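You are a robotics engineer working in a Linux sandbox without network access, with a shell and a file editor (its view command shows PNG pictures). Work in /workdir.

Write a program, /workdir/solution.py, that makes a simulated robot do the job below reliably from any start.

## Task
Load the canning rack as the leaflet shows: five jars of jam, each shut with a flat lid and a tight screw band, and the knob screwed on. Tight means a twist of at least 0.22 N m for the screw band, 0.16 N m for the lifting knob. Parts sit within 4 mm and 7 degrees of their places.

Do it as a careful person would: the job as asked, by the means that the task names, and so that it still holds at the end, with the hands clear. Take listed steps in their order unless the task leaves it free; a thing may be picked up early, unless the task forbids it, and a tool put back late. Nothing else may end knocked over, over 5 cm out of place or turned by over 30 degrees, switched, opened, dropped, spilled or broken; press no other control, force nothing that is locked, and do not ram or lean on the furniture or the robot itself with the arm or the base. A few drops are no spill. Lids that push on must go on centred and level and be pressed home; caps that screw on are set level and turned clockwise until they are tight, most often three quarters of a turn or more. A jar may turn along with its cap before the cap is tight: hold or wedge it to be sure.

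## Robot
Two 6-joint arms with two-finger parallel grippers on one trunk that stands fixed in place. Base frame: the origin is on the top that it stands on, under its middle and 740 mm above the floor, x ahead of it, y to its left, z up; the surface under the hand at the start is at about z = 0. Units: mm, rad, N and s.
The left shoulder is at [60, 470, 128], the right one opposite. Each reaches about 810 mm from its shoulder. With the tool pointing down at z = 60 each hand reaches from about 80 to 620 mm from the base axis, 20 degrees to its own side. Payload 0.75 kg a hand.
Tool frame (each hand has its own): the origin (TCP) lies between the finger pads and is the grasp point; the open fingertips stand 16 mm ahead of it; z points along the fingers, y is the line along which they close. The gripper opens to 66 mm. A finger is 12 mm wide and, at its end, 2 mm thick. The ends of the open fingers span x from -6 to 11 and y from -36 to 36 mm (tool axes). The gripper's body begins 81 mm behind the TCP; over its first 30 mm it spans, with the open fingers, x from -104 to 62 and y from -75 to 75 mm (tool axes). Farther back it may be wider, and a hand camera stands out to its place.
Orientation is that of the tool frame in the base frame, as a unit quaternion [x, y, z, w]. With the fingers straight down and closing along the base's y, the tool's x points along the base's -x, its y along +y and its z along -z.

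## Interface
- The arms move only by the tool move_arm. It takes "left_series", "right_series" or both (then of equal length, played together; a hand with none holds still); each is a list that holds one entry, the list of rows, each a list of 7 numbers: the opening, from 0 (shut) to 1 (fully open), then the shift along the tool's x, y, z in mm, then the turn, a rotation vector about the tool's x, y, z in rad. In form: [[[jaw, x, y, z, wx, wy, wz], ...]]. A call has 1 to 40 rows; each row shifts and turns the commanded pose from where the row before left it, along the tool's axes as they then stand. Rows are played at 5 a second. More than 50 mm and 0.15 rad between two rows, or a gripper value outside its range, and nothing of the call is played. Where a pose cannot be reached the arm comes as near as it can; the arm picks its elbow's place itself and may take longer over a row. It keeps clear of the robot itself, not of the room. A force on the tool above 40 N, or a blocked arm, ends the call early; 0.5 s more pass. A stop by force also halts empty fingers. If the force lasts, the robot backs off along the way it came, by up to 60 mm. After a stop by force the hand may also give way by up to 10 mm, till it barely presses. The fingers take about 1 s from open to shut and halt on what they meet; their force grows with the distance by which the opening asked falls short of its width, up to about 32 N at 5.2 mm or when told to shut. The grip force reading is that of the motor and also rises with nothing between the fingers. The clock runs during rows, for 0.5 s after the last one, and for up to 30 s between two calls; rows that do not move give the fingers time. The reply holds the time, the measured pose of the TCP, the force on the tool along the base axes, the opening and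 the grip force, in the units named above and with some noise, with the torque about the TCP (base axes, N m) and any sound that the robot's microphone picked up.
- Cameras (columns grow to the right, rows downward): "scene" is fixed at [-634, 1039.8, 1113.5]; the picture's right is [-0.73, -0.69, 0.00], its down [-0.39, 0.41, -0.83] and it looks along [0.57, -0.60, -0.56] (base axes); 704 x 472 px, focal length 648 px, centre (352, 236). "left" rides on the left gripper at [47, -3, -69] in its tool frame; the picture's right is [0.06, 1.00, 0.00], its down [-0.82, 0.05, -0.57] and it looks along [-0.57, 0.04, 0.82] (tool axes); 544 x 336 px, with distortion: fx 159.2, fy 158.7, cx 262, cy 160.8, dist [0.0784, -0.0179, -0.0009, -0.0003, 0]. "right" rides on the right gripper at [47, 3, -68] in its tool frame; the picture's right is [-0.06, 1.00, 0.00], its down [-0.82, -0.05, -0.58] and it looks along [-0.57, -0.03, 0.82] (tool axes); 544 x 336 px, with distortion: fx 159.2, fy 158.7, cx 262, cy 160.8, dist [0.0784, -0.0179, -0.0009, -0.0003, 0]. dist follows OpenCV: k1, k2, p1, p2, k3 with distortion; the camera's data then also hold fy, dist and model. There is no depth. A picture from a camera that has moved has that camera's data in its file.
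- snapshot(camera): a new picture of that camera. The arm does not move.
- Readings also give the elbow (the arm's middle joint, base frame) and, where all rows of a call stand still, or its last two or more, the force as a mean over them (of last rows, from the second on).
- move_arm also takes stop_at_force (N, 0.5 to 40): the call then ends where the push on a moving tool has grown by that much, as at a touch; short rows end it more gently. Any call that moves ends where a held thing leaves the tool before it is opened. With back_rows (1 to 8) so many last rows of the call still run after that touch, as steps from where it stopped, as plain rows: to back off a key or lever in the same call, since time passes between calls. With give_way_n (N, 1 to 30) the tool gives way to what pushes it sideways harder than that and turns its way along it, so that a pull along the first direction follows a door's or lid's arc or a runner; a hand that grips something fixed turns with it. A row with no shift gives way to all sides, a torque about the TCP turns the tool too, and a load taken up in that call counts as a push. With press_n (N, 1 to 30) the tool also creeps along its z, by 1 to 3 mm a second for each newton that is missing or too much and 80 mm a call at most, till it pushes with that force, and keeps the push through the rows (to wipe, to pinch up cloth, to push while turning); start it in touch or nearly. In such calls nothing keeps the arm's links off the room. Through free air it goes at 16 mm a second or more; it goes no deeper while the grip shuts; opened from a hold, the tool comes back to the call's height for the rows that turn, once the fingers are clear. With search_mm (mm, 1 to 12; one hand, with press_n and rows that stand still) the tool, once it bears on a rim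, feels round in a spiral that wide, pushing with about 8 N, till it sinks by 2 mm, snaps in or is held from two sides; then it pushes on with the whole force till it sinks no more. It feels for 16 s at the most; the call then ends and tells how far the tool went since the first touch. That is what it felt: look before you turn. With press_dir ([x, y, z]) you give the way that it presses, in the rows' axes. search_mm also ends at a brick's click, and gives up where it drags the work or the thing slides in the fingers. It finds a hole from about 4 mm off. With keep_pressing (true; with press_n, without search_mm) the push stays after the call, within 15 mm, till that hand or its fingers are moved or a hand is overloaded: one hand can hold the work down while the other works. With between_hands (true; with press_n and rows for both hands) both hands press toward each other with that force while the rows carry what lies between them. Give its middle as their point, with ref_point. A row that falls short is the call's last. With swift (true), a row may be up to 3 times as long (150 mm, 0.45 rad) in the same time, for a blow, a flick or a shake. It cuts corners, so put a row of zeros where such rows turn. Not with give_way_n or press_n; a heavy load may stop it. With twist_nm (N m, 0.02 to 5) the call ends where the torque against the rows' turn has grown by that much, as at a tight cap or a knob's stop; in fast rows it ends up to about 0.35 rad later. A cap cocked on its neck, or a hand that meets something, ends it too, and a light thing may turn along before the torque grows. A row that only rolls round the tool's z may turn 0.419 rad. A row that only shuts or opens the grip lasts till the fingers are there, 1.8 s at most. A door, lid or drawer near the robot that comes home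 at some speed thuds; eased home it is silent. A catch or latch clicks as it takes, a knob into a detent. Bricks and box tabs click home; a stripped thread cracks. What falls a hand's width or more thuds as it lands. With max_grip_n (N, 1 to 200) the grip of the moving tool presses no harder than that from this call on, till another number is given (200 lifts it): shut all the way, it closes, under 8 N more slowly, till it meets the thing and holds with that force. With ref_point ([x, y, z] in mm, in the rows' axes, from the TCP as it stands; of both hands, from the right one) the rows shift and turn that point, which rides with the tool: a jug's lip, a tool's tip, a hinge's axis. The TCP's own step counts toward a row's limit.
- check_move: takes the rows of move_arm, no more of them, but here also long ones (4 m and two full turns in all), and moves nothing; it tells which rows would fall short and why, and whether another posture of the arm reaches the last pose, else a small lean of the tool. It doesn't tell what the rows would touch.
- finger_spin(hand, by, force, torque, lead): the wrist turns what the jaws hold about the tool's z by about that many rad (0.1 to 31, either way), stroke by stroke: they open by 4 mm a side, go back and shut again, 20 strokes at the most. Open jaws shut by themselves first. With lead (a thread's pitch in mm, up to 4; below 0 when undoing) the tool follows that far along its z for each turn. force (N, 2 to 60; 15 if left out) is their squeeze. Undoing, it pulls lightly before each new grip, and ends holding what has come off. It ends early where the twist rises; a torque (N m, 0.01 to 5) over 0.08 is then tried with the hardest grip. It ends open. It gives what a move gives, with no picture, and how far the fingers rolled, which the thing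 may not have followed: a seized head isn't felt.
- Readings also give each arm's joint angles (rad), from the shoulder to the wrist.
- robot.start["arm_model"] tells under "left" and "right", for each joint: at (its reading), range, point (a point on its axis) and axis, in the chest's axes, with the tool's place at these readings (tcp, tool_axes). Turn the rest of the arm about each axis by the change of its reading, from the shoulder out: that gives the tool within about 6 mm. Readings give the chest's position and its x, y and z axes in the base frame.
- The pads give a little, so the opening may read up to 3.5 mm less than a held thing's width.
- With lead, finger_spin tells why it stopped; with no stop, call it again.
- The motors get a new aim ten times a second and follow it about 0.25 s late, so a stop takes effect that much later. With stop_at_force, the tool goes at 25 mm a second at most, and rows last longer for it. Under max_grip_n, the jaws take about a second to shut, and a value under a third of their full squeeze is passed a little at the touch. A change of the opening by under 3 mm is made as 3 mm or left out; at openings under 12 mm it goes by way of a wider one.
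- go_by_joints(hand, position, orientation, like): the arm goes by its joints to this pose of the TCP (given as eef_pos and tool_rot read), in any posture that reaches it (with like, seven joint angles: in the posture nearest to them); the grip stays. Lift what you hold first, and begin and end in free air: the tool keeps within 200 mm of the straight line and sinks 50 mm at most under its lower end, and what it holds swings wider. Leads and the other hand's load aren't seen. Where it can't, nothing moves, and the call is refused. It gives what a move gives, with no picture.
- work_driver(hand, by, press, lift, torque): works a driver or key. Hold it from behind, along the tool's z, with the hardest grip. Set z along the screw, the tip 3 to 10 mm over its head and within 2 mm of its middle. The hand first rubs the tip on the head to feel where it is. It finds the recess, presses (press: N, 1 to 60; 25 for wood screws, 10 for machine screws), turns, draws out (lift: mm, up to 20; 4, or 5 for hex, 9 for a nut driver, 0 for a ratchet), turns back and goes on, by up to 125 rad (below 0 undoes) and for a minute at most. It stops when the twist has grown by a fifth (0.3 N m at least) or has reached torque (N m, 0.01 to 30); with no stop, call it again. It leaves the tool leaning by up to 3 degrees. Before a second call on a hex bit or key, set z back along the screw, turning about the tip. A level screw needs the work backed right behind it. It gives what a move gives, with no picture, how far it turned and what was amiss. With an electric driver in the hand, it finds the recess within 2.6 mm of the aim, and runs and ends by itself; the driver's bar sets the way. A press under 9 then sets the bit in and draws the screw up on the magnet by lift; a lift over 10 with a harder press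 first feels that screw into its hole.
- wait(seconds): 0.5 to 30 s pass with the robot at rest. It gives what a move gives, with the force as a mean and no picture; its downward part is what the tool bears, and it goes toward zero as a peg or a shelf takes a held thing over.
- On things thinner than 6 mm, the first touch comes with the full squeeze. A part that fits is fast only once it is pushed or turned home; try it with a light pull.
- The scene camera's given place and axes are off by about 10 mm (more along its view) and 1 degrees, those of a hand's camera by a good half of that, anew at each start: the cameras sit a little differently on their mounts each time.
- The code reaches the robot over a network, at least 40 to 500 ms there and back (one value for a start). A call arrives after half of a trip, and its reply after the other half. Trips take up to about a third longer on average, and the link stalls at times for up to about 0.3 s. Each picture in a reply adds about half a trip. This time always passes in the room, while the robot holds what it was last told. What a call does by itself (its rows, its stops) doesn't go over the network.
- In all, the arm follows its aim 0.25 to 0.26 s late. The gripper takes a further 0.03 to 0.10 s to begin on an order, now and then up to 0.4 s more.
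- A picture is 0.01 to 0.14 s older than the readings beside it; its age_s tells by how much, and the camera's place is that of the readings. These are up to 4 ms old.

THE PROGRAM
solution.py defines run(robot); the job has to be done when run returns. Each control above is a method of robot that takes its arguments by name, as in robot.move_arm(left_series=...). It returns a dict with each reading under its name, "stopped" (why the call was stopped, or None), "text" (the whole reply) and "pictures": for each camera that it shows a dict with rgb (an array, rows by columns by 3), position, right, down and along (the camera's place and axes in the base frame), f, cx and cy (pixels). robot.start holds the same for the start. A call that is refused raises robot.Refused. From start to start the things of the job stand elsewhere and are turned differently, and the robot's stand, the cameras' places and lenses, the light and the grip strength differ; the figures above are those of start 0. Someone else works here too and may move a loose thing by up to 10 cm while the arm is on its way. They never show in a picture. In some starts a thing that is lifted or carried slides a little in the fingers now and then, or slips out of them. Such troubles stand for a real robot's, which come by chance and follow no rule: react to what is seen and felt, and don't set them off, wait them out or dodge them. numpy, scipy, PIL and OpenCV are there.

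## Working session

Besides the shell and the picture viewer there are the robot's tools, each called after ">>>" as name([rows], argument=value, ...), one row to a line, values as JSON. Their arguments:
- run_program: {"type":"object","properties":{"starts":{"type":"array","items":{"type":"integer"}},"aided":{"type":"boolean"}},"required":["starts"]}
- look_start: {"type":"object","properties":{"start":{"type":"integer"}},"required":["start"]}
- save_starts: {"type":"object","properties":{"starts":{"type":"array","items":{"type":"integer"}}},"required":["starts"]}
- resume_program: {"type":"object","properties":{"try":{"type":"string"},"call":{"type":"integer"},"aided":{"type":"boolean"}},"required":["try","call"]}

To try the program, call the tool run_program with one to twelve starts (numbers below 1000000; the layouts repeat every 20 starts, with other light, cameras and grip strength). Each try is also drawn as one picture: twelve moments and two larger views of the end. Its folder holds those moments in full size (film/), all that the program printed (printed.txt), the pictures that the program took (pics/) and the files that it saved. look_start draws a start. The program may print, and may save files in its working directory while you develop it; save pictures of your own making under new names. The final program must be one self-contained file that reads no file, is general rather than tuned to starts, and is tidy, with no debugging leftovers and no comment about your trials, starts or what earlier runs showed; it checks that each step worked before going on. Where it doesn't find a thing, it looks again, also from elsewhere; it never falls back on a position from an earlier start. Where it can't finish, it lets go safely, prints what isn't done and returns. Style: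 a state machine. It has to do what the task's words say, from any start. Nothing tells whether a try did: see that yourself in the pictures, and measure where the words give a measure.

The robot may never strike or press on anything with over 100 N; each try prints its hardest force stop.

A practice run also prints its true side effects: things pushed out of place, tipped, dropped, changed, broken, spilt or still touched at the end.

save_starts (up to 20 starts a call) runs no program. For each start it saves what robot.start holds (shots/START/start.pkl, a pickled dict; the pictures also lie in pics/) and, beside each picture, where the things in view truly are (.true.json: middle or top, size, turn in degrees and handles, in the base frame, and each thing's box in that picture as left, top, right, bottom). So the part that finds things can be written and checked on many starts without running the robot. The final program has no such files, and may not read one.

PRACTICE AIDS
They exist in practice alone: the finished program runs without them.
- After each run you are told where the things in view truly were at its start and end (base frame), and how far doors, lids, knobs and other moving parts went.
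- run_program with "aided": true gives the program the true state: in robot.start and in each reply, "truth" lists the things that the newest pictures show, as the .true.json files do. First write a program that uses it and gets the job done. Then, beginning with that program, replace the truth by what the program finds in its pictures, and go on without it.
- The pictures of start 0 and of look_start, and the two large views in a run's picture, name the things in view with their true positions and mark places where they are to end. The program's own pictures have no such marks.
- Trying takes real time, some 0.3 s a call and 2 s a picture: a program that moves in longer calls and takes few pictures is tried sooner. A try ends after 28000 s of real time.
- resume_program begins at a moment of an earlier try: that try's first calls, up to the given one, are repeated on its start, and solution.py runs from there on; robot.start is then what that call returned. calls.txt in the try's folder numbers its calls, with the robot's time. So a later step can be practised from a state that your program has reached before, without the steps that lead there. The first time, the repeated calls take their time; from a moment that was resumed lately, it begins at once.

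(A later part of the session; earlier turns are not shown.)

```bash
cd /workdir && sed -n 1,520p dev/p6_job.py
```

```text
# ---------------------------------------------------------------- the job

SLOT_RADIUS, RING_TOP, POST_TOP, POST_WIDTH = 70.0, 31.0, 100.0, 11.0
THREAD_LEAD, BAND_TRAVEL = 4.0, 5.0
KNOB_LEAD, KNOB_THREAD = 1.25, 12 * np.pi  # its sinking in one turn, and the turn that takes it down the post
BAND_TWIST, KNOB_TWIST = 0.52, 0.3  # N m as read, well over what the job asks, since the readings hold friction
TIP = np.array([2.6, 0.0, 16.0])
CLEAR, TRUNK_ROOM = 145.0, 195.0
EASY_REACH = 562.0  # from shoulder to wrist; in a straighter arm the joints' friction reads as a large force
MOST_TRIES = 10
EMPTY, JARRED, LIDDED, STARTED, SEATED, TIGHT = range(6)

# Its arm; how far below its top the fingertips go; the grip in N; how far its top rests above the rim
# (or the post's tip) that takes it. Counted from that rest: the height for a last look, the height from
# which it goes straight down, and how far past its rest the hand aims.
Handling = namedtuple("Handling", "side depth grip rest hover entry beyond")
HANDLING = {JAR: Handling("right", 30.0, 200, 0.0, 50.0, 25.0, 2.0), LID: Handling("left", 4.5, 12, 2.5, 30.0, 9.0, -2.2),
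            BAND: Handling("left", 11.0, 200, 9.5, 32.0, 9.0, 1.5), KNOB: Handling("right", 15.0, 200, 23.5, 50.0, 3.0, 2.0)}
STRETCH = {"left": ((70, 20), (640, 580)), "right": ((40, -540), (640, -60))}
OUTLOOKS = {"left": [(230, 150, 0), (370, 170, 0), (370, 330, 0), (230, 330, 0), (380, 450, 0), (240, 240, -1.5), (300, 400, 1.4)],
            "right": [(180, -250, 0), (340, -280, 0), (420, -330, 0), (260, -400, 0), (330, -180, 0), (200, -280, 1.8), (340, -380, -1.2)]}
# From where a hand looks at the rack: its turn from the arm's bearing, its distance, its height and its lean.
SIGHTS = [(0, 130, 230, 0.15), (0.7, 70, 170, 0.3), (-0.7, 70, 170, 0.3), (0, 30, 200, 0.4), (0, 150, 150, 0),
          (0.4, 110, 240, 0.2), (-0.4, 110, 240, 0.2), (0, 80, 200, 0.2), (-0.3, 110, 160, 0.2)]
PARK = {"left": (290, 370, 215), "right": (290, -370, 215)}
WORK_SPOT, FRONT_RING = np.array([208.0, -36.0]), -0.41
MEETING, MEETING_ROLLS = np.array([340.0, 20.0, 200.0]), {"left": np.pi / 2, "right": np.pi}  # with these the fingers cross
NUDGES = [(0, 0), (0, 0), (1.5, 0), (-1.5, 0), (0, 1.5), (0, -1.5)]


def holding_jar(jar, way):
    """The tool's pose that pinches a jar's body, coming in low from the side that way points to."""
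    return reaching(hand_axes(way + np.pi, np.pi / 2 - 0.42), [2.6, 0, 11], [*jar[:2, 3], 44])


def turning_band(jar, way):
    """The tool's pose that pinches a jar's band, leaning away from the hand that holds the jar."""
    return reaching(hand_axes(way + 0.08, 0.47), [2.6, 0, 13], [*jar[:2, 3], 69])


class Slot:
    """A wire ring of the rack, or its post: how far it is loaded and screwed, and where each arm has seen its rim."""

    def __init__(self, place):
        self.place, self.stage, self.rims = place, EMPTY, {}
        self.shifts, self.turned, self.borne = 0, 0.0, 0.0


class Job:
    """The state machine: each state is a method that returns the next one."""

    def __init__(self, robot):
        self.hands = {side: Hand(robot, side) for side in ("left", "right")}
        self.left, self.right = self.hands.values()
        self.slots = [Slot(SLOT_RADIUS * level(np.pi / 2 + i * 2 * np.pi / 5) + JAR.top * UP) for i in range(5)]
        self.post = Slot(POST_TOP * UP)
        self.loose = {kind: [] for kind in HANDLING}
        self.taken = {kind: [] for kind in HANDLING}
        self.fallen, self.mishaps = [], []
        self.rack = self.kind = self.slot = self.thing = self.fall = None
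        self.hand, self.resume = self.right, self.fit_cameras
        self.tries = Counter()

    @property
    def troubles(self):
        return Trouble, self.left.robot.Refused, ValueError

    # ---- where things are

    @property
    def seat(self):
        """The pose that the thing of the present step is to have."""
        return raised(self.rim(self.slot, self.hand), HANDLING[self.kind].rest)

    def other(self, hand):
        return self.left if hand is self.right else self.right

    def rim(self, slot, hand):
        """The pose of the rim of the slot's jar, or of the post's tip, as this hand knows it."""
        return slot.rims.get(hand.side, slot.rims.get("right", frame(origin=apply(self.rack, slot.place))))

    def note(self, kind, view, *guesses):
        """Updates the list of loose things of a kind from a view of the hand's side of the table and round the guesses."""
        corners = np.array([*STRETCH[self.hand.side], *(g[:2, 3] + by for g in guesses for by in (-70, 70))])
        margin = np.array([0, 60 * bool(self.mishaps)])  # what was dropped may have rolled
        low, high = corners.min(0) - margin, corners.max(0) + margin
        found, inner = find_things(kind, view, low, high, *guesses), PLATE_RADIUS
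        if kind in UPTURNED and self.mishaps:
            inner -= 20  # it may lie on the edge of the rack's plate
            seals = find_things(SEAL, view, low, high, *guesses) if kind is LID else []
            found = seals + [f for f in found if all(apart(f[0], seal) > 20 for seal, _ in seals)]
        found = [f for f in found if apart(f[0], self.rack) > inner]
        for pose, quality in found:
            quality -= np.linalg.norm(view.eye - pose[:3, 3]) / 1500
            near = [t for t in self.loose[kind] if apart(t[0], pose) < 0.8 * kind.width]
            if all(quality > q for _, q in near):
                self.forget(kind, pose)
                self.loose[kind].append((pose, quality))
        if kind is JAR and self.mishaps:
            fallen = find_fallen_jars(self.without_jars(view), low - [60, 0], high + [60, 0])
            self.fallen = fallen + [old for old in self.fallen if all(np.linalg.norm(old - new) > 45 for new in fallen)]
        return [pose for pose, _ in found]

    def without_jars(self, view):
        """The view without the jars that are known to stand on the table or in the rack."""
        view = copy(view)
        for top in [pose for pose, _ in self.loose[JAR]] + [self.rim(s, self.right) for s in self.slots if s.stage > EMPTY]:
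            view.hide(top, JAR.width / 2 + 1, JAR.height)
        return view

    def glimpses(self):
        """The places near the rack where the knob may be, but hasn't been seen from close by."""
        return [pose for pose, quality in self.loose[KNOB] if quality < 1 and apart(pose, self.rack) < 280]

    def forget(self, kind, pose):
        self.loose[kind] = [t for t in self.loose[kind] if apart(t[0], pose) >= 0.8 * kind.width]

    def see_rack(self, view):
        """The rack's pose in a view, or None. It takes more holes to bear out a move than a rack at rest."""
        best, most = None, 0.0
        for guess in [self.rack, *likely_racks(view, self.rack[:2, 3])]:
            rack, count = track_rack(view, guess, (4, 4, 1.5, 0.006, 0.006, 0.03))
            move, spots = self.rack_move(rack), len(dark_spots(view, (-65, -65), (65, 65), rack))
            score = count * np.interp(move, (5, 30), (1, 0.8))
            if score > most and count >= (max(10, 0.35 * spots) if move < 6 else max(25, 0.45 * spots)):
                best, most = rack, score
        print('    rack', round(most), None if best is None else difference(best, self.rack))  #dbg
        return best

    def rack_move(self, rack):
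        """How far the rack's rings have gone if it has this pose."""
        return max(np.linalg.norm(apply(rack, s.place) - apply(self.rack, s.place)) for s in self.slots)

    def follow_rack(self, view, exact):
        """Takes over where a view shows the rack: exactly, or only if it was moved. Tells whether it shows."""
        rack = self.see_rack(view)
        if rack is None:
            return False
        rack = frame(rot(UP * heading_of(rack[:3, 0])), rack[:3, 3] * [1, 1, 0])
        moved = self.rack_move(rack) > 6
        if moved:
            print('    RACK MOVED', difference(rack, self.rack))  #dbg
            for slot in self.slots:
                slot.rims = {side: rack @ inv(self.rack) @ rim for side, rim in slot.rims.items()}
        if moved or exact:
            self.rack = rack
        return True

    def jar_shows(self, hand, view):
        """Tells whether a view shows one of the rack's jars where it is known to be."""
        for slot in self.slots:
            if slot.stage > EMPTY:
                kind = (JAR, LID, BAND)[min(slot.stage, STARTED) - 1]
                top = raised(self.rim(slot, hand), HANDLING[kind].rest - BAND_TRAVEL * (slot.stage > STARTED))
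                seen, quality = fit_thing(kind, [view], top, [1.5, 1.5, 1, 0.01, 0.01])
                if quality > 0.6 and apart(seen, top) < 3.5:
                    return True
        return False

    # ---- how the hands get there

    def obstacles(self):
        """What stands on the table: (x, y, radius, top) each."""
        things = [(self.rim(self.post, self.right), 6, 0) if self.post.stage == EMPTY else (self.rim(self.post, self.right), 16, 22)]
        things += [(self.rim(s, self.right), 33, RING_TOP - JAR.top) for s in self.slots]
        things += [(self.rim(s, self.right), 29, 9.5 if s.stage == STARTED else 4.5) for s in self.slots if s.stage > EMPTY]
        things += [(p, kind.width / 2, 2) for kind, loose in self.loose.items() for p, _ in loose]
        things += [(frame(origin=middle), 42, 38) for middle in self.fallen]
        things += [(p, 16, -3) for p in self.taken[LID]]  # the stands of the lids
        return np.array([(*p[:2, 3], radius, p[2, 3] + more) for p, radius, more in things])

    def carry(self, hand, pose, hover):
        """Carries what the hand holds to this far above a pose. It clears any jar unless the places of all are known."""
        sure, floor = [t for t in self.loose[JAR] if t[1] > 0.5], JAR.top
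        if len(sure) + len(self.fallen) + sum(s.stage > EMPTY for s in self.slots) + (hand.kind is JAR) >= len(self.slots):
            self.loose[JAR], floor = sure, BAND.top
        hand.carry(hand.above(pose, pose[2, 3] + hover), self.obstacles(), floor)

    def clearance(self, pose, width, own):
        """How far the gripper at this pose keeps from all but the thing at own."""
        posts = [(0, 0, 52, 70), (0, 0, 40, 900), (*self.rack[:2, 3], PLATE_RADIUS + 3, PLATE_TOP - 3)]
        posts += [(*hand.shoulder[:2], 100, 195) for hand in self.hands.values()]
        posts += [post for post in self.obstacles() if np.linalg.norm(post[:2] - own[:2, 3]) > 25]
        points, posts = apply(pose, gripper_points(width)), np.array(posts)
        gaps = np.maximum(np.linalg.norm(points[:, None, :2] - posts[:, :2], axis=2) - posts[:, 2], points[:, 2:] - posts[:, 3])
        behind = max(own[0, 3] + 45, 405) + 0.4 * points[:, 2] - points[:, 0]  # the leaflet leans behind the things
        body = points[(points - pose[:3, 3]) @ pose[:3, 2] < -50]
        return min(gaps.min(), behind.min(), body[:, 2].min() - MAT_TOP)

    def mishaps_at(self, pose):
        return sum(apart(pose, p) < 15 and np.linalg.norm(difference(pose, p)[3:]) < 0.25 for p in self.mishaps)

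    def best_heading(self, hand, pose_at, own, least=60.0):
        """The heading near the arm's own bearing at which the tool's pose is best reached and clear, or None; and its cost."""
        bearing, best = hand.bearing(own[:3, 3]), None
        lift = max(25.0, HANDLING[self.kind].depth + 8) * (own[:3, 2] if own[2, 2] > 0.85 else UP)
        for turn in sorted(np.arange(-3.0, 3.01, 0.2), key=abs):
            if 3 * abs(turn) >= least:
                break
            pose = pose_at(bearing + turn)
            cost = 3 * abs(turn) + 0.5 * max(0.0, np.linalg.norm(hand.wrist(raised(pose, 25))) - EASY_REACH)
            cost += 10 * self.mishaps_at(pose)
            lifted = hand.posture(shifted(pose, lift)) if cost < least else None
            if lifted is not None and hand.posture(pose) is not None:
                gap = self.clearance(pose, FULL_OPENING, own)
                cost += 2 * max(0.0, 12 - gap) + 0.4 * max(0.0, hand.elbow_out(lifted) + 15 - ELBOW_ROOM)
                if gap > 0 and cost < least:
                    best, least = bearing + turn, cost
        return best, least

    def best_lean(self, hand, kind, *tops):
        """The lean with which the hand best takes or sets a thing at all these poses, and its heading at the first."""
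        best, least = None, 100.0
        for lean in (0.0,) if kind is KNOB else sorted(np.arange(-0.56, 0.57, 0.08).round(2), key=abs):
            cost, headings = 15 * abs(lean), []
            for top in tops:
                heading, more = self.best_heading(hand, lambda a: self.grasp(kind, top, a, lean), top, least - cost)
                cost, headings = cost + more, headings + [heading]
            if None not in headings:
                best, least = (lean, headings[0]), cost
        if best is None:
            raise Trouble(f"the {hand.side} arm can't reach the {kind.name} at {np.round(tops[0][:3, 3])}")
        return best

    def free_sweep(self, hand, own, longest):
        """The first heading and the angle of the longest clockwise stroke that the upright hand can make there."""
        headings = hand.bearing(own[:3, 3]) + np.arange(2.8, -2.81, -0.2)
        poses = [frame(hand_axes(a), own[:3, 3]) for a in headings]
        free = [hand.posture(pose) is not None and self.clearance(pose, FULL_OPENING, own) > 5 for pose in poses]
        strokes = [(i, n) for n in range(round(longest / 0.2), 4, -1) for i in sorted(range(len(free) - n), key=lambda i: abs(i + n / 2 - 14))
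                   if all(free[i:i + n + 1])]
        if not strokes:
            raise Trouble(f"the {hand.side} hand has no room to turn at {np.round(own[:2, 3])}")
        return headings[strokes[0][0]], 0.2 * strokes[0][1]

    def best_hands(self, jar):
        """The hand that holds a jar and the side that it comes from, with the most room for both hands."""
        outward, options = heading_of(jar[:3, 3] - self.rack[:3, 3]), []
        for holder, sign in ((self.left, 1), (self.right, -1)):
            for way in sign * np.arange(0.4, 2.7, 0.1):
                if abs(wrap(way - outward)) > 1.0:
                    continue
                hold, turn, turner = holding_jar(jar, way), turning_band(jar, way), self.other(holder)
                back = shifted(hold, 25 * level(way))
                postures = [holder.posture(pose, -1) for pose in (hold, back, raised(back, 110))]
                if any(q is None or q[4] > -0.2 for q in postures) or any(turner.posture(raised(turn, up)) is None for up in (0, 65)):
                    continue
                gaps = [self.clearance(pose, FULL_OPENING, jar) for pose in (hold, back, turn)]
                options.append((np.minimum(gaps, 18).min() + 0.05 * np.minimum(gaps, 25).sum() - 3 * abs(abs(way) - 1.5), holder.side, way))
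        if not options or max(options)[0] < -1:
            raise Trouble("the hands have no room at a jar")
        print('    hands', max(options))  #dbg
        return self.hands[max(options)[1]], max(options)[2]

    @staticmethod
    def grasp(kind, thing, heading, lean):
        """The tool's pose that takes the thing."""
        axes = swing(UP, thing[:3, 2]) @ hand_axes(heading, lean)
        return reaching(axes, TIP * [0.3, 1, 1] if kind is KNOB else TIP, thing[:3, 3] - HANDLING[kind].depth * thing[:3, 2])

    @staticmethod
    def setting(hand, seat, heading):
        """The tool's pose that puts what it holds at the seat."""
        axes = hand_axes(heading)
        return reaching(swing(axes @ hand.held[:3, 2], seat[:3, 2]) @ axes, hand.held[:3, 3], seat[:3, 3])

    def park(self, hand):
        pose = frame(hand_axes(0), PARK[hand.side])
        if hand.q[4] < 0:
            hand.swing_to(hand.posture(pose))
        elif apart(hand.pose, pose) > 20:
            hand.fly(pose, CLEAR)

    def withdraw(self, hand):
        """Opens the hand and takes it out, back along its fingers and then up."""
        if hand.pose[2, 3] < CLEAR - 12:
            hand.let_go()
            if hand.q[4] < 0:
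                back = shifted(hand.pose, -25 * unit(hand.pose[:3, 2] * [1, 1, 0]))
                hand.move(back, raised(back, 155 - back[2, 3]))
            else:
                hand.move(hand.eased(shifted(hand.pose, -22 * hand.pose[:3, 2])), hand.above(hand.pose, CLEAR), step=[12, 30])

    def views_of(self, hand, top, lean, heading):
        """Views of a place in the rack: from where the hand is if that is above it, and then from several sides."""
        if apart(hand.pose, top) < 25 and hand.pose[2, 3] < top[2, 3] + 85:
            yield hand.look()
        for turn, height in ((0, 45), (0.5, 60), (-0.5, 60)):
            pose = hand.within_reach(frame(hand_axes(heading + turn, lean), top[:3, 3] + height * UP))
            if pose is not None and self.clearance(pose, FULL_OPENING, top) > 3:
                hand.fly(pose, CLEAR)
                yield hand.look()

    def look_at(self, hand, kind, top, lean, heading, spread):
        """Measures a thing in the rack from above; None if it doesn't show."""
        for view in self.views_of(hand, top, lean, heading):
            seen, quality = fit_thing(kind, [view], top, spread)
            print('    look', kind.name, seen[:3, 3].round(1), difference(seen, top)[:5], '%.2f %.2f' % (quality, face_share(kind, view, seen)))  #dbg
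            if is_there(kind, view, seen, quality):
                return seen
            self.follow_rack(view, False)
        return None

    def set_down(self, hand, seat, heading, entry, beyond):
        """Lowers what the hand holds toward the seat; gives how far it is off."""
        foot = apply(hand.held, -hand.kind.height * UP)
        left = hand.lower(self.setting(hand, seat, heading), foot, entry, beyond)
        if not hand.holds():
            raise Trouble(f"the {hand.kind.name} slipped out of the fingers")
        return left

    @staticmethod
    def thread_takes(hand, sweep):
        """Turns the knob onto the post and tries it with a light pull; if it comes off, the hand turns back."""
        was = hand.pose  #dbg
        start = hand.q[5]
        turned = hand.play(hand.bear(4) + hand.roll(sweep))
        low = hand.pose[2, 3]
        hand.play(hand.bear(-6) + hand.still(2))
        print('    thread', low - was[2, 3], hand.pose[:3, 3] - was[:3, 3], hand.twist, hand.width)  #dbg
        if not hand.holds():
            raise Trouble("the knob slipped out of the fingers")
        if hand.pose[2, 3] - low < 2.5 and (turned or abs(hand.q[5] - start) > sweep / 2):
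            return True
        hand.play(hand.roll(hand.roll_sign * (start - hand.q[5])))
        return False

    # ---- states: getting ready

    def fit_cameras(self):
        """Finds where each camera sits on its hand, and its colour cast."""
        for hand in (self.right, self.left):
            views = [hand.look()]
            for width in (40, 20, 55, 30):
                hand.set_jaw(width)
                views.append(hand.look())
                mount = find_mount(views[-3:], hand.nominal) if len(views) >= 3 else None
                if mount is not None:
                    break
            hand.set_jaw(FULL_OPENING)
            if mount is None:
                raise Trouble(f"the {hand.side} camera doesn't show its fingers")
            hand.mount, hand.cast = mount, views[0].wood_cast()
        self.resume = self.fit_arms
        return self.resume

    def fit_arms(self):
        """Calibrates the arms, by looking at the rack from several sides with each hand.

        The right hand looks before and after the left one, so that it shows if the rack was moved in between.
        """
        hands, sightings, aim = [self.left, self.right], [], np.array([330.0, -40, 0])
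        sights = {hand: iter(SIGHTS) for hand in hands}
        for hand, least, enough in ((self.right, 1, 1), (self.left, 3, 5), (self.right, 2, 4)):
            self.park(self.other(hand))
            count = 0
            for turn, back, height, lean in sights[hand]:
                heading = hand.bearing(aim) + turn
                spot = aim - back * level(heading)
                spot *= max(1.0, TRUNK_ROOM / np.linalg.norm(spot))
                pose = hand.within_reach(frame(hand_axes(heading, lean), spot + height * UP))
                if pose is None:
                    continue
                hand.fly(pose, CLEAR)
                view = hand.look()
                rack = search_rack(view, (120, -220), (540, 140))
                if rack is not None and track_rack(view, rack)[1] >= 70:
                    sightings.append((hand, hand.q.copy(), inv(view.tool) @ rack))
                    aim, count = rack[:3, 3] * [1, 1, 0], count + 1
                if count == enough:
                    break
            if count < least:
                raise Trouble(f"the {hand.side} hand doesn't see the rack")
        self.rack, agree = calibrate_arms(hands, sightings)
        print("    offsets", np.degrees([self.left.offsets, self.right.offsets]).ravel(), len(sightings), self.rack[:3, 3])  #dbg
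        if not agree[0] or agree.sum() < max(6, len(sightings) - 1):
            for hand in hands:
                hand.calibrate(0 * ERROR_SPREAD)
            raise Trouble("the sightings of the rack don't agree")
        self.resume = self.fetch_rack
        return self.resume

    def rack_spot(self, views):
        """The bare place on the table that lies nearest to where both arms work best."""
        bare = False
        for view in views:
            wood, seen, points = view.plan(view.colours["wood"], (40, -260), (540, 180), 0.0, 2.0)
            bare = bare | (seen & (wood > 0.5))
        bare |= np.linalg.norm(points[..., :2] - self.rack[:2, 3], axis=2) < PLATE_RADIUS + 6
        bare = ndimage.binary_closing(np.pad(bare, 2, "edge"), iterations=2)[2:-2, 2:-2]
        room = 2.0 * ndimage.distance_transform_edt(np.pad(bare, 1))[1:-1, 1:-1]
        off = np.linalg.norm((points[..., :2] - WORK_SPOT) * [1.5, 1], axis=2)
        cost = off + 1.5 * np.maximum(114 - room, 0) + 30 * np.maximum(PLATE_RADIUS + 4 - room, 0)
        best = np.unravel_index(np.argmin(cost), cost.shape)
        print("    spot", points[best], room[best])  #dbg
        if room[best] < PLATE_RADIUS or off[best] > 70:
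            raise Trouble("there is no bare place for the rack")
        return points[best]

    def fetch_rack(self):
        """Carries the empty rack by its post to where both arms reach all of it."""
        hand, views = self.right, []
        for x, y, heading in ((200, -40, 1.3), (200, -160, 0.9), (190, -100, 0)):
            hand.fly(frame(hand_axes(heading), (x, y, 250)), CLEAR)
            views.append(hand.look())
            self.note(JAR, views[-1])
        self.follow_rack(views[-1], True)
        spot = self.rack_spot(views)
        heading = hand.bearing(self.rack[:3, 3])

        def hold(lean):
            return reaching(hand_axes(heading, lean), TIP, apply(self.rack, 62 * UP))

        lean = next((v for v in (0, 0.1, 0.2, 0.3, 0.4) if np.linalg.norm(hand.wrist(raised(hold(v), 40))) < EASY_REACH), 0.5)
        hand.jaw = 45 / FULL_OPENING
        hand.fly(hand.above(shifted(hold(lean), -25 * level(heading)), CLEAR), CLEAR)
        before = self.rack
        if not self.follow_rack(hand.look(), True) or apart(self.rack, before) > 15:
            raise Trouble("the rack isn't where it was")
        hand.move(raised(hold(lean), 25), hold(lean), step=20)
        hand.settle_at(hold(lean), within=1.2)
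        hand.grip(POST_WIDTH)
        taken = hand.pose
        turn = min((wrap(FRONT_RING - heading_of(self.rack[:3, :3] @ s.place)) for s in self.slots), key=abs)
        goal = nudged(self.rack, np.r_[spot - self.rack[:3, 3], 0, 0, turn])
        put = goal @ inv(self.rack) @ taken
        hand.settle_at(raised(taken, 22), within=4)
        hand.move(raised(put, 22), step=15)
        hand.settle_at(raised(put, 10), within=2)
        hand.move(raised(put, -1), step=4, free=False)
        print('    down', difference(hand.pose, put), turn)  #dbg
        self.rack = hand.pose @ inv(taken) @ self.rack
        self.withdraw(hand)
        hand.move(shifted(hand.pose, -40 * level(heading) + 25 * UP))
        if not self.follow_rack(hand.look(), True) or np.linalg.norm(difference(self.rack, goal) * [1, 1, 0, 0, 0, 100]) > 12:
            raise Trouble("the rack isn't where it was to go")
        self.resume = self.plan
        return self.resume

    # ---- states: loading

    def plan(self):
        """Picks the next step, in the leaflet's order."""
        self.resume = self.plan
        stage = min(slot.stage for slot in self.slots)
        self.loose.update({kind: [] for kind in (JAR, LID, BAND)[:stage]})
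        self.fallen = [] if stage > EMPTY else self.fallen
        self.kind = KNOB if stage == TIGHT else (JAR, LID, BAND)[min(stage, LIDDED)]
        self.hand = self.hands[HANDLING[self.kind].side]
        if stage == SEATED and self.glimpses():
            return self.review
        if stage == TIGHT:
            self.slot = self.post
            if self.post.stage > EMPTY:
                return self.finish if self.post.stage == TIGHT else self.screw_knob
        else:
            shoulder = self.hand.shoulder
            self.slot = max((s for s in self.slots if s.stage == stage), key=lambda s: np.linalg.norm(apply(self.rack, s.place) - shoulder))
            if stage >= STARTED:
                return self.run_down if stage == STARTED else self.tighten
        self.park(self.other(self.hand))
        if self.kind is LID and "left" not in self.slot.rims:
            return self.sight_rims
        return self.find if self.fall is None else self.seek

    def sight_rims(self):
        """Measures the rims of the open jars with the hand that will shut them. A jar whose rim doesn't show is checked anew."""
        hand = self.left
        for slot in self.slots:
            if "left" not in slot.rims:
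                guess = self.rim(slot, hand)
                seen = self.look_at(hand, JAR, guess, *self.best_lean(hand, LID, guess), [2.5, 2.5, 1.5, 0.01, 0.01])
                if seen is None:
                    self.hand, self.kind, self.slot, slot.stage = self.right, JAR, slot, EMPTY
                    return self.inspect
                slot.rims["left"] = upright(seen)
        return self.plan

    def find(self):
        """Finds a loose thing of the kind and looks at it from above. What the left hand doesn't find, the right one looks for."""
        kind, hand = self.kind, self.hand
        hand.jaw = 1.0
        outlooks, tried = list(OUTLOOKS[hand.side]), []
        for _ in range(25):
            if kind is JAR and self.fallen:
                return self.examine_jar
            guesses = [t for t in self.loose[kind] if sum(apart(t[0], pose) < 20 for pose in tried) < 2]
            if not guesses:
                if not outlooks:
                    break
                x, y, heading = outlooks.pop(0)
                hand.fly(frame(hand_axes(heading), (x, y, 230)), CLEAR)
                view = hand.look()
                for other in HANDLING:
                    if other is kind or HANDLING[other].side == hand.side:
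                        self.note(other, view)
                continue
            guess = max(guesses, key=lambda t: (t[1] >= 1, min(t[1], 0.7) - apart(t[0], self.rack) / 3000))[0]
            self.forget(kind, guess)
            tried.append(guess)
            try:
                lean, heading = self.best_lean(hand, kind, guess, self.seat)
            except Trouble:
                continue
            print('    guess', guess[:3, 3], guess[:3, 2], lean, heading)  #dbg
            for turn in (0, 0.8):
                hand.fly(hand.above(frame(hand_axes(heading + turn, lean), guess[:3, 3]), max(CLEAR, guess[2, 3] + 95)), CLEAR)
                near = [pose for pose in self.note(kind, hand.look(), guess) if apart(pose, guess) < 25]
                if kind is JAR and self.fallen:
                    break
                if near:
                    self.thing = near[0]
                    return self.examine_knob if kind is KNOB else self.pick
        if hand is self.right:
            raise Trouble(f"no loose {kind.name} is to be seen within reach")
        self.park(hand)
        self.hand = self.right
        return self.find
```

```bash
cd /workdir && sed -n 520,1014p dev/p6_job.py
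```

```text
    def seek(self):
        """Looks from above round the place where a hand lost a thing."""
        hand, place, self.fall = self.hand, self.fall, None
        for turn in (1.2, 0):
            hand.fly(frame(hand_axes(hand.bearing(place) + turn), [*place[:2], 200]), CLEAR)
            view = hand.look()
            self.follow_rack(view, False)
            self.note(self.kind, view, frame(origin=[*place[:2], self.kind.top]))
        return self.find

    def views_round(self, middle, height):
        """The right hand's views of a place from three sides."""
        hand, views = self.right, []
        hand.rise(CLEAR)
        for turn in (-1.1, 1.1, 0):
            heading = hand.bearing(middle) + turn
            pose = hand.within_reach(frame(hand_axes(heading), middle - 30 * abs(turn) * level(heading) + height * UP))
            if pose is not None and self.clearance(pose, FULL_OPENING, frame(origin=middle)) > 3:
                hand.travel(pose)
                views.append(hand.look())
        if not views:
            raise Trouble(f"the right hand can't look at {np.round(middle)}")
        return views

    def examine_knob(self):
        """Tells which way up the knob rests."""
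        middle = self.thing[:3, 3] - MIDDLE[KNOB] * UP
        self.forget(KNOB, self.thing)
        self.thing, quality = fit_knob(self.views_round(middle, 55), middle)
        print('    knob', self.thing[:3, 3], self.thing[:3, 2], '%.2f' % quality)  #dbg
        if quality < 0.55:
            raise Trouble("the knob isn't where it was seen")
        return self.pick if self.thing[2, 2] > 0.85 else self.stand_up

    def examine_jar(self):
        """Tells how a fallen jar lies or leans."""
        middle = self.fallen.pop(0)
        self.thing, quality = fit_fallen_jar([self.without_jars(view) for view in self.views_round(middle, 105)], middle)
        middle, axis = apply(self.thing, -MIDDLE[JAR] * UP), self.thing[:3, 2]
        print('    jar', middle, axis, '%.2f' % quality)  #dbg
        if quality < 0.5 or any(apart(self.rim(s, self.right), frame(origin=middle)) < 30 for s in self.slots if s.stage > EMPTY):
            raise Trouble("a fallen jar isn't where it was seen")
        if axis[2] < 0.4 and middle[2] < MAT_TOP + JAR.width / 2 + 5:
            self.thing = reaching(tilted_axes(LYING[JAR], heading_of(axis)), -MIDDLE[JAR] * UP, middle)
        return self.pick if axis[2] > 0.95 else self.stand_up

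    def fallen_grasps(self, thing, leans):
        """The tool's poses that take a fallen thing, leaning toward its foot: (room, pose), the roomiest first."""
        hand, middle, grasps = self.right, apply(thing, -MIDDLE[self.kind] * UP), []
        way = heading_of(thing[:3, 2]) if thing[2, 2] > -0.85 else hand.bearing(middle) + np.pi / 2
        for lean, side in product(leans, (1, -1)):
            pose = reaching(hand_axes(way + np.pi * (side > 0), side * lean), [2.6, 0, 10], middle)
            back = shifted(pose, -40 * pose[:3, 2])
            if all(q is not None and q[4] > 0.3 for q in map(hand.posture, (pose, back, raised(back, 50)))):
                grasps.append((self.clearance(pose, FULL_OPENING, frame(origin=middle)), pose))
        return sorted((g for g in grasps if g[0] > 0), key=lambda g: -g[0])

    def free_seats(self, tilt):
        """Poses at this tilt on the places that the jars or the fallen thing leave free, the roomiest first."""
        kind, posts = self.kind, self.obstacles()
        spots = [pose[:2, 3] for pose in self.taken[JAR]]
        spots += [np.mean(spots, 0)] if spots else []
        spots += [apply(self.thing, -MIDDLE[kind] * UP)[:2]] if kind is JAR else []
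        rooms = [min((np.linalg.norm(posts[:, :2] - spot, axis=1) - posts[:, 2]).min(), np.linalg.norm(spot - self.rack[:2, 3]) - PLATE_RADIUS)
                 for spot in spots]
        spots = [np.r_[spots[k], MAT_TOP] for k in np.argsort(rooms)[::-1] if rooms[k] > np.hypot(kind.width, kind.height * (tilt > 0)) / 2 + 3]
        if tilt == 0:
            return [resting(kind, spot, 0, 0) for spot in spots]
        seats = [resting(kind, spot, tilt, way) for spot in spots for way in np.arange(0, 6, 0.5)]
        return sorted(seats, key=lambda seat: -sum(room for room, _ in self.fallen_grasps(seat, (0.8, 0.9))))

    def stand_up(self):
        """Turns a fallen thing up, by a quarter turn at most; where the hand has no room to lean, it lays it elsewhere first."""
        hand, kind, tilt = self.right, self.kind, angle(self.thing[:3, 2], UP)
        raised_to = 0 if tilt < 2.2 else LYING[kind]
        leans = [lean for lean in (0, 0.3, 0.55, 0.72, 0.8, 0.9) if abs(tilt - raised_to - lean) < 1]
        self.fall, options = self.thing[:3, 3], []
        for leans, goal, detour in ((leans, raised_to, 0), ([0], max(tilt, LYING[kind]), 40)):
            for (room, pose), seat in product(self.fallen_grasps(self.thing, leans)[:4], self.free_seats(goal)[:3]):
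                hand.held = inv(pose) @ self.thing
                heading, cost = self.best_heading(hand, lambda a: self.setting(hand, seat, a), seat)
                if heading is not None:
                    cost += detour + 50 * self.mishaps_at(pose) - 2 * min(room, 12) + 0.3 * len(options)
                    options.append((cost, pose, seat, heading))
        if not options:
            raise Trouble(f"the fallen {kind.name} can't be reached")
        return self.turn_up(*min(options, key=lambda option: option[0])[1:])

    def turn_up(self, pose, seat, heading):
        """Takes the fallen thing with the tool at this pose and sets it on the seat."""
        hand, kind = self.right, self.kind
        print('    stand', pose[:3, 2], seat[:3, 3], seat[:3, 2], heading)  #dbg
        self.mishaps.append(pose)  # if it comes to another try, another grasp goes first
        hand.fly(shifted(pose, -40 * pose[:3, 2]), CLEAR)
        hand.settle_at(pose, within=1.5, step=10)
        hand.take(kind, self.thing, HANDLING[kind].grip)
        hand.fly(raised(self.setting(hand, seat, heading), 25), CLEAR)
        self.set_down(hand, seat, heading, 4, MAT_TOP + 2)
        self.withdraw(hand)
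        middle, self.fall = apply(seat, -MIDDLE[kind] * UP), None
        if kind is JAR and seat[2, 2] < 0.5:
            self.fallen.insert(0, middle)
        else:
            self.forget(kind, seat)
            self.loose[kind].append((frame(origin=[*middle[:2], kind.top]), 1.0))
        return self.find

    def pick(self):
        """Measures the thing from close by, takes it and lifts it."""
        kind, hand, how = self.kind, self.hand, HANDLING[self.kind]
        self.forget(kind, self.thing)
        shape = kind
        for _ in range(3):
            guess, expected = self.thing, shape
            lean, heading = self.best_lean(hand, kind, guess, *[self.seat] * (shape is kind))
            pose = hand.above(shifted(self.grasp(kind, guess, heading, lean), (how.depth + 28) * guess[:3, 2] * [1, 1, 0]), guess[2, 3] + 44)
            if np.linalg.norm(difference(pose, hand.pose)[3:]) > 0.5:
                hand.fly(pose, CLEAR)
            else:
                hand.move(pose)
            view = hand.look()
            shape, self.thing, quality = fit_either_way(kind, view, guess)
            print('    near', self.thing[:3, 3].round(1), self.thing[:3, 2], '%.2f %.2f' % (quality, face_share(shape, view, self.thing)), lean, shape.name * (shape is not kind))  #dbg
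            if shape is kind and not is_there(kind, view, self.thing, quality):
                self.note(kind, view)
                raise Trouble(f"the {kind.name} isn't where it was seen")
            self.thing = raised(self.thing, max(0.0, shape.height - self.thing[2, 3]))
            if angle(self.thing[:3, 2], UP) < 0.085:
                self.thing = upright(self.thing)
            if shape is expected and apart(self.thing, guess) < 4 and angle(self.thing[:3, 2], guess[:3, 2]) < 0.08:
                break
        pose, axis = self.grasp(kind, self.thing, heading, lean), self.thing[:3, 2]
        if how.depth > 15:
            hand.move(shifted(pose, (how.depth + 8) * axis), settle=0)
        hand.line_up(pose, TIP, 2.0, axis)
        hand.inch(TIP, apply(pose, TIP))
        print('    at', apply(hand.pose, TIP) - apply(pose, TIP), difference(hand.pose, pose)[3:])  #dbg
        hand.take(shape, self.thing, how.grip)
        if apart(self.thing, self.rack) > PLATE_RADIUS + kind.width / 2:
            self.taken[kind].append(self.thing)
        hand.move(shifted(pose, 15 * axis), hand.above(pose, pose[2, 3] + 32), step=[10, 20])
        hand.check_hold(hand.look())
        return self.place if shape is kind else self.turn_over

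    def turn_over(self):
        """Hands a lid or band that was taken upside down to the other hand, which takes it from the far side."""
        kind, giver, taker = self.kind, self.hand, self.other(self.hand)
        way = unit((taker.shoulder - giver.shoulder) * [0, 1, 0])
        lean = self.best_lean(taker, kind, raised(self.rim(self.slot, taker), HANDLING[kind].rest))[0]
        shown = self.setting(giver, frame(swing(UP, -way), MEETING), MEETING_ROLLS[giver.side])
        giver.fly(shown, MEETING[2])
        giver.settle_at(shown, within=2)
        giver.check_hold(giver.look())
        bottom = giver.pose @ giver.held
        top = frame(swing(UP, -bottom[:3, 2]), apply(bottom, -giver.kind.height * UP))
        taker.jaw = 1.0
        taker.fly(shifted(self.grasp(kind, top, MEETING_ROLLS[taker.side], lean), 50 * way), MEETING[2])
        try:
            for gap, spread in ((14, 4.0), (0, 1.5)):
                seen, quality = taker.measure(kind, top, spread)
                if quality < 0.45:
                    raise Trouble(f"the {kind.name} doesn't show to the hand that is to take it")
                top = frame(swing(UP, seen[:3, 2]), seen[:3, 3])
                pose = shifted(self.grasp(kind, top, MEETING_ROLLS[taker.side], lean), gap * way)
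                taker.settle_at(pose, within=0.8, step=8)
                print('    meet', difference(taker.pose, pose), taker.aim - taker.q)  #dbg
            taker.take(kind, top, HANDLING[kind].grip)
            spots = [frame(origin=[*p[:2, 3], MAT_TOP + kind.height]) for p in self.taken[JAR]] + self.taken[kind]
            self.hand, self.thing = taker, min(spots, key=lambda spot: abs(np.linalg.norm(spot[:3, 3] - taker.shoulder) - 350))
        finally:
            idle = self.other(self.hand)
            idle.let_go()
            idle.move(shifted(idle.pose, -50 * idle.pose[:3, 2]), step=12)
            self.park(idle)
        taker.check_hold(taker.look())
        return self.place

    def place(self):
        """Carries the thing to its place and sets it in."""
        kind, hand, slot, how = self.kind, self.hand, self.slot, HANDLING[self.kind]
        for _ in range(3):
            seat = self.seat
            heading = self.best_heading(hand, lambda a: self.setting(hand, seat, a), seat)[0]
            if heading is None:
                raise Trouble(f"the {kind.name}'s place can't be reached")
            if kind is KNOB:
                heading, sweep = self.free_sweep(hand, seat, 5.2)
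            try:
                self.carry(hand, self.setting(hand, seat, heading), how.hover)
            finally:
                if kind is not KNOB and apart(hand.pose, seat) < 45:  # what is lost here may land in its place
                    self.resume = self.inspect
            view = hand.look()
            hand.check_hold(view)
            if not self.follow_rack(view, hand is self.right) and not self.jar_shows(hand, view):
                raise Trouble("the rack doesn't show")
            if apart(self.seat, seat) < 8:
                break
        if kind is BAND:
            return self.hook_on(heading)
        for nudge in NUDGES:
            *aside, left = self.set_down(hand, shifted(self.seat, [*nudge, 0]), heading, how.entry, how.beyond) + [*nudge, 0]
            if kind is KNOB and left < 4.0 and self.thread_takes(hand, sweep):
                slot.stage, slot.turned = STARTED, sweep
                self.withdraw(hand)
                return self.plan
            if kind is not KNOB and left < 4.0 - how.beyond and (kind is not LID or np.hypot(*aside) < 1.8):
                self.withdraw(hand)
                return self.inspect
            hand.move(raised(hand.pose, how.entry + 18 - left), step=10)
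            hand.check_hold(hand.look())
        raise Trouble(f"the {kind.name} doesn't go into its place")

    def hook_on(self, heading):
        """Sets a band on tilted: its low edge feels for the neck, then the rest swings down over the lid."""
        hand, seat = self.hand, self.seat
        foot, pose = apply(hand.held, -BAND.height * UP), self.setting(hand, seat, heading)
        place = apply(pose, foot)

        def tilted(side, share):
            return reaching(rot(0.24 * share * np.cross(UP, side)) @ pose[:3, :3], foot, place - 2 * side + (1.5 + 6.5 * share) * UP)

        sides = [level(hand.bearing(place) + turn) for turn in (np.pi, 2.2, -2.2, 1.4, -1.4, 0)]
        sides = [side for side in sides if hand.posture(raised(tilted(side, 1), 20)) is not None]
        if not sides:
            raise Trouble("the band can't be tilted at its place")
        side = max(sides, key=lambda s: min(self.clearance(tilted(s, 1), BAND.width, seat), 10))
        hand.line_up(shifted(tilted(side, 1), 5.5 * side), foot, 7)
        for out in (3.5, -3):
            hand.inch(foot, place + out * side + 8 * UP, free=False)
            print('      hook', (apply(hand.pose, foot) - place) @ np.array([side, np.cross(UP, side), UP]).T, '%.1f' % wrap(heading_of(side) - hand.bearing(place)))  #dbg
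        hand.move(*(tilted(side, share) for share in np.linspace(0.8, 0, 5)), free=False)
        print('      hook', (apply(hand.pose, foot) - place) @ np.array([side, np.cross(UP, side), UP]).T)  #dbg
        if (apply(hand.pose, foot) - place)[2] < 6:
            hand.inch(foot, place - HANDLING[BAND].beyond * UP, free=False)
        hand.check_hold(hand.look())
        band = hand.pose @ hand.held
        print('      sits', band[:3, 3] - seat[:3, 3], apply(hand.pose, foot) - place, '%.2f %.2f' % (angle(band[:3, 2], UP), hand.sureness))  #dbg
        if band[2, 3] > seat[2, 3] + 5 or angle(band[:3, 2], UP) > 0.14:
            hand.move(raised(hand.pose, 18), step=10)
            self.resume = self.centre_lid
            raise Trouble("the band doesn't go over the lid")
        self.withdraw(hand)
        return self.inspect

    def inspect(self):
        """Checks that the thing sits in its place; one that sits badly is centred or taken again."""
        kind, hand, slot, seat = self.kind, self.hand, self.slot, self.seat
        self.resume = self.inspect
        self.park(self.other(hand))
        for view in self.views_of(hand, seat, *self.best_lean(hand, kind, seat)):
            seen, quality = fit_thing(kind, [view], seat, [2.5, 2.5, 0.5, 0.01, 0.01] if kind is LID else [2.5, 2.5, 2.5, 0.05, 0.05])
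            face = face_share(kind, view, seen)
            print('    placed', seen[:3, 3].round(1), difference(seen, seat)[:5], '%.2f %.2f' % (quality, face), 'jam %.3f' % share_of(view, "jam", seat, [14, 17, 19, 21]))  #dbg
            if kind is LID:
                off = apart(seen, shifted(seat, 1.4 * unit((view.eye - seat[:3, 3]) * [1, 1, 0])))  # the thread makes it seem nearer
                sits = face > 0.7 and (quality < 0.5 or off < 3 + slot.shifts) and share_of(view, "jam", seat, [14, 17, 19, 21]) < 0.02
            else:
                sits = face > 0.3 and quality > 0.6 and np.linalg.norm(difference(seen, seat) * [1, 1, 1, 40, 40, 0]) < 5.0
            if sits:
                if kind is JAR:
                    slot.rims["right"] = frame(origin=[*seen[:2, 3], JAR.top])
                slot.stage, self.fall = slot.stage + 1, None
                return self.plan
            if kind is LID and face > 0.5 and slot.shifts < 5:
                return self.centre_lid
            self.thing, quality = fit_thing(kind, [view], seat, [6, 6, 4, 0.15, 0.15])
            print('    badly', self.thing[:3, 3].round(1), difference(self.thing, seat)[:5], '%.2f %.2f' % (quality, face_share(kind, view, self.thing)))  #dbg
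            if quality > 0.7 and face_share(kind, view, self.thing) > 0.5 and np.linalg.norm(difference(self.thing, seat) * [1, 1, 1, 40, 40, 0]) > 4.5:
                return self.pick
        if kind is LID:
            slot.rims.pop("left", None)  # the jar has to show open before another lid comes
        self.resume, self.fall = self.plan, seat[:3, 3] if self.fall is None else self.fall
        raise Trouble(f"the {kind.name} doesn't show in its place")

    def centre_lid(self):
        """Takes a lid that lies off the middle of its jar by its very edge, above the neck, and moves it over."""
        hand, rim = self.right, self.rim(self.slot, self.right)
        self.kind, self.slot.stage, self.resume = LID, JARRED, self.inspect
        self.slot.shifts += 1
        self.park(self.left)
        bearing = hand.bearing(rim[:3, 3])
        lid = self.look_at(hand, LID, raised(rim, 4), 0, bearing, [6, 6, 0.5, 0.03, 0.03])
        if lid is None:
            raise Trouble("a lid doesn't show on its jar")
        if apart(lid, rim) < 2.2 and self.slot.shifts % 2:  # every other time, the left hand's idea of the rim gets the blame
            self.slot.rims["left"] = rim
            return self.inspect
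        heading = bearing + wrap(2 * (heading_of(lid[:3, 3] - rim[:3, 3]) - bearing)) / 2
        for height in (2.4, 1.2, 0.0, -1.2):
            pose = reaching(hand_axes(heading), TIP, [*lid[:2, 3], rim[2, 3] + height])
            hand.line_up(pose, TIP, 2.0)
            hand.inch(TIP, apply(pose, TIP))
            hand.set_jaw(0, max_grip_n=HANDLING[LID].grip)
            print('    edge', hand.width, apply(hand.pose, TIP) - rim[:3, 3])  #dbg
            if hand.width > LID.width - 4:
                break
            hand.set_jaw(FULL_OPENING)
        self.thing = lid
        hand.take(LID, lid, HANDLING[LID].grip)
        hand.move(raised(hand.pose, 13), step=7)
        hand.check_hold(hand.look())
        self.set_down(hand, raised(rim, HANDLING[LID].rest), heading, 4, -1)
        self.withdraw(hand)
        return self.inspect

    # ---- states: screwing

    def run_down(self):
        """Turns a band down its thread until the jar turns along."""
        hand, slot = self.right, self.slot
        self.park(self.left)
        guess = raised(self.rim(slot, hand), HANDLING[BAND].rest)
        heading, sweep = self.free_sweep(hand, guess, 3.4)
        top = self.look_at(hand, BAND, guess, 0, heading, [2.5, 2.5, 2.5, 0.03, 0.03])
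        if top is None:
            raise Trouble("a band doesn't show")
        print('    sweep', heading - hand.bearing(top[:3, 3]), sweep)  #dbg
        strokes = int(np.ceil(9.4 / sweep))
        for stroke in range(strokes):
            sunk = min(BAND_TRAVEL, THREAD_LEAD * slot.turned / (2 * np.pi))
            hand.settle_at(frame(hand_axes(heading), [*top[:2, 3], guess[2, 3] + 8 - sunk]), within=1.5, step=12)
            hand.grip(BAND.width)
            was = hand.pose  #dbg
            turned = hand.play(hand.bear(9) + hand.roll(sweep))
            print('    stroke', turned, hand.width, '%.2f' % hand.twist, hand.pose[:3, 3] - was[:3, 3])  #dbg
            slot.turned += sweep
            hand.let_go()
            if not turned:
                raise Trouble("the hand was stopped while it turned a band")
            if stroke < strokes - 1:
                hand.play(hand.roll(-sweep))
        hand.move(raised(hand.pose, 36), step=15)
        seen, quality = fit_thing(BAND, [hand.look()], raised(top, -BAND_TRAVEL), [2.5, 2.5, 2.5, 0.03, 0.03])
        print('    after', seen[:3, 3].round(1), difference(seen, top)[:5], '%.2f' % quality)  #dbg
        if quality > 0.6:
            change = (seen[:3, 3] - slot.rims.get("right", seen)[:3, 3]) * [1, 1, 0]
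            slot.rims = {side: shifted(rim, change) for side, rim in slot.rims.items()}
        hand.rise(CLEAR)
        if quality > 0.6 and seen[2, 3] > guess[2, 3] - 0.4 * BAND_TRAVEL:
            raise Trouble("a band didn't go down its thread")
        slot.stage = SEATED
        return self.plan

    def review(self):
        """Looks from above at what was only glimpsed where the hands will need the room."""
        hand, guess = self.right, self.glimpses()[0]
        self.forget(KNOB, guess)
        self.park(self.left)
        hand.fly(frame(hand_axes(hand.bearing(guess[:3, 3])), [*guess[:2, 3], CLEAR]), CLEAR)
        self.loose[KNOB] += [(pose, 1.0) for pose, _ in find_things(KNOB, hand.look(), guess[:2, 3] - 25, guess[:2, 3] + 25)]
        return self.plan

    def tighten(self):
        """One hand holds the jar while the other twists its band tight."""
        slot = self.slot
        holder, way = self.best_hands(self.rim(slot, self.right))
        turner = self.other(holder)
        self.park(turner)
        if holder.q[4] > 0:
            self.park(holder)
        hold = holding_jar(self.rim(slot, holder), way)
        back = shifted(hold, 25 * level(way))
        holder.jaw = turner.jaw = 1.0
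        holder.swing_to(holder.posture(raised(back, 110), -1))
        holder.move(raised(back, 15))
        holder.settle_at(back, within=1.5)
        holder.look()  #dbg
        holder.move(hold, step=10)
        print('    holder', difference(holder.pose, hold))  #dbg
        holder.grip(JAR.width)
        holder.play(holder.bear(0))
        print('    holder', holder.width, difference(holder.pose, hold))  #dbg
        guess = raised(self.rim(slot, turner), HANDLING[BAND].rest - BAND_TRAVEL)
        turner.fly(raised(turning_band(guess, way), 65), CLEAR)
        top, quality = fit_thing(BAND, [turner.look()], guess, [2.5, 2.5, 1.5, 0.02, 0.02])
        print('    band', difference(top, guess)[:5], '%.2f' % quality)  #dbg
        pose = turning_band(top if quality > 0.55 else guess, way)
        turner.move(raised(pose, 18))
        turner.settle_at(pose, within=1.5, step=8)
        turner.grip(BAND.width)
        before, slot.borne = slot.borne, turner.wring(BAND_TWIST, 0.025)
        slot.stage = TIGHT if slot.borne > 0.75 or min(slot.borne, before) > 0.6 else SEATED if slot.borne > 0.45 else STARTED
        self.withdraw(turner)
        self.park(turner)
        self.withdraw(holder)
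        if slot.stage != TIGHT:
            raise Trouble("a band didn't come tight")
        return self.plan

    def screw_knob(self):
        """Turns the knob down the post: quickly in a soft grip, near its seat slowly in a hard one. Then twists it tight."""
        hand, post, tight = self.right, self.post, False
        self.park(self.left)
        heading, sweep = self.free_sweep(hand, self.seat, 5.2)
        for view in self.views_of(hand, self.seat, 0, heading):
            view.hide(self.seat, KNOB.width / 2 + 2, KNOB.height)
            if self.follow_rack(view, True):
                break
        else:
            raise Trouble("the rack doesn't show")
        middle, height = self.seat[:2, 3], self.seat[2, 3] - 6
        hand.travel(frame(hand_axes(heading), [*middle, height + 40]))
        for _ in range(10):
            sunk = KNOB_LEAD * min(post.turned, KNOB_THREAD) / (2 * np.pi)
            hand.settle_at(frame(hand_axes(heading), [*middle, height - sunk]), within=1.5, step=12)
            hand.grip(KNOB.width, 16)
            was = hand.pose  #dbg
            start, quick = hand.q[5], np.clip(KNOB_THREAD - 1.0 - post.turned, 0.05, sweep)
            free = hand.play(hand.roll(quick), twist_nm=0.13) and hand.twist < 0.13
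            print('    stroke', free, hand.width, '%.2f %.2f' % (hand.twist, hand.q[5]), hand.pose[:3, 3] - was[:3, 3], hand.reply['stopped'])  #dbg
            if quick < sweep or not free:
                hand.grip(KNOB.width)
                hand.play(hand.bear(12))  # the push keeps the rack from turning along
                rest = max(0.1, sweep - hand.roll_sign * (hand.q[5] - start))
                if not hand.play(hand.roll(rest, 0.07), twist_nm=0.1) or hand.twist > 0.13:
                    print('    slow', hand.width, '%.2f %.2f' % (hand.twist, hand.q[5]), hand.pose[:3, 3] - was[:3, 3], hand.reply['stopped'])  #dbg
                    tight = hand.wring(KNOB_TWIST, 0.014) > 0.75
            post.turned += hand.roll_sign * (hand.q[5] - start)
            middle = hand.pose[:2, 3]  # the light rack goes where the fingers take it
            hand.let_go()
            if tight:
                break
            hand.play(hand.roll(hand.roll_sign * (start - hand.q[5])))
        hand.move(raised(hand.pose, 35), hand.above(hand.pose, CLEAR + 20), step=[15, 30])
        print('    knob', post.turned, tight, middle - self.seat[:2, 3])  #dbg
        if not tight or post.turned < 0.75 * KNOB_THREAD:
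            raise Trouble("the knob isn't down and tight")
        post.stage = TIGHT
        return self.plan

    # ---- states: the end

    def finish(self):
        """Takes the hands clear."""
        for hand in sorted(self.hands.values(), key=lambda h: h.q[4] < 0):
            self.park(hand)
        print("Done: five jars are shut tight in the rack, and the knob is screwed on.")

    def recover(self):
        """Gets both hands free after a step that did not work; what they hold goes back where it came from."""
        for hand in sorted(self.hands.values(), key=lambda h: h.q[4] < 0):
            hand.play(hand.still(1))
            self.mishaps.append(hand.pose)
            if hand.kind is not None:
                self.fall = (self.thing if hand.holds() else hand.pose)[:3, 3]
            if hand.holds():
                hand.check_hold(hand.look())
                heading = self.best_heading(hand, lambda a: self.setting(hand, self.thing, a), self.thing)[0]
                if heading is None:
                    heading = hand.bearing(self.thing[:3, 3])
                self.carry(hand, self.setting(hand, self.thing, heading), 35)
                self.set_down(hand, self.thing, heading, 8, HANDLING[self.kind].beyond)
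            self.withdraw(hand)
            hand.jaw, hand.kind = 1.0, None
            if hand.q[4] < 0:
                self.park(self.other(hand))
                self.park(hand)
        return self.resume

    def give_up(self):
        """Lets go, takes the hands clear and prints what isn't done."""
        for hand in sorted(self.hands.values(), key=lambda h: h.q[4] < 0):
            for step in (self.withdraw, Hand.let_go, self.park):
                try:
                    step(hand)
                except self.troubles as trouble:
                    print(f"give_up: {trouble}")
        for stage, what in ((JARRED, "jars aren't in the rack"), (LIDDED, "lids aren't on"), (STARTED, "bands aren't on"), (TIGHT, "bands aren't tight")):
            count = sum(slot.stage < stage for slot in self.slots)
            if count:
                print(f"Not done: {count} of the 5 {what}.")
        if self.post.stage < TIGHT:
            print("Not done: the knob isn't screwed tight.")

    def step(self, state):
        """Runs a state and gives the next. A state that keeps coming up with nothing gained ends the job."""
        progress = (state.__name__, self.resume.__name__ if self.slot is None else sum(s.stage for s in self.slots + [self.post]))
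        self.tries[progress] += 1
        if self.tries[progress] > MOST_TRIES:
            return self.give_up
        try:
            return state()
        except self.troubles as trouble:
            print(f"{state.__name__}: {trouble}")
            print('    TROUBLE')  #dbg
            return self.recover


def run(robot):
    job = Job(robot)
    state = job.fit_cameras
    while state is not None:
        state = job.step(state)
```

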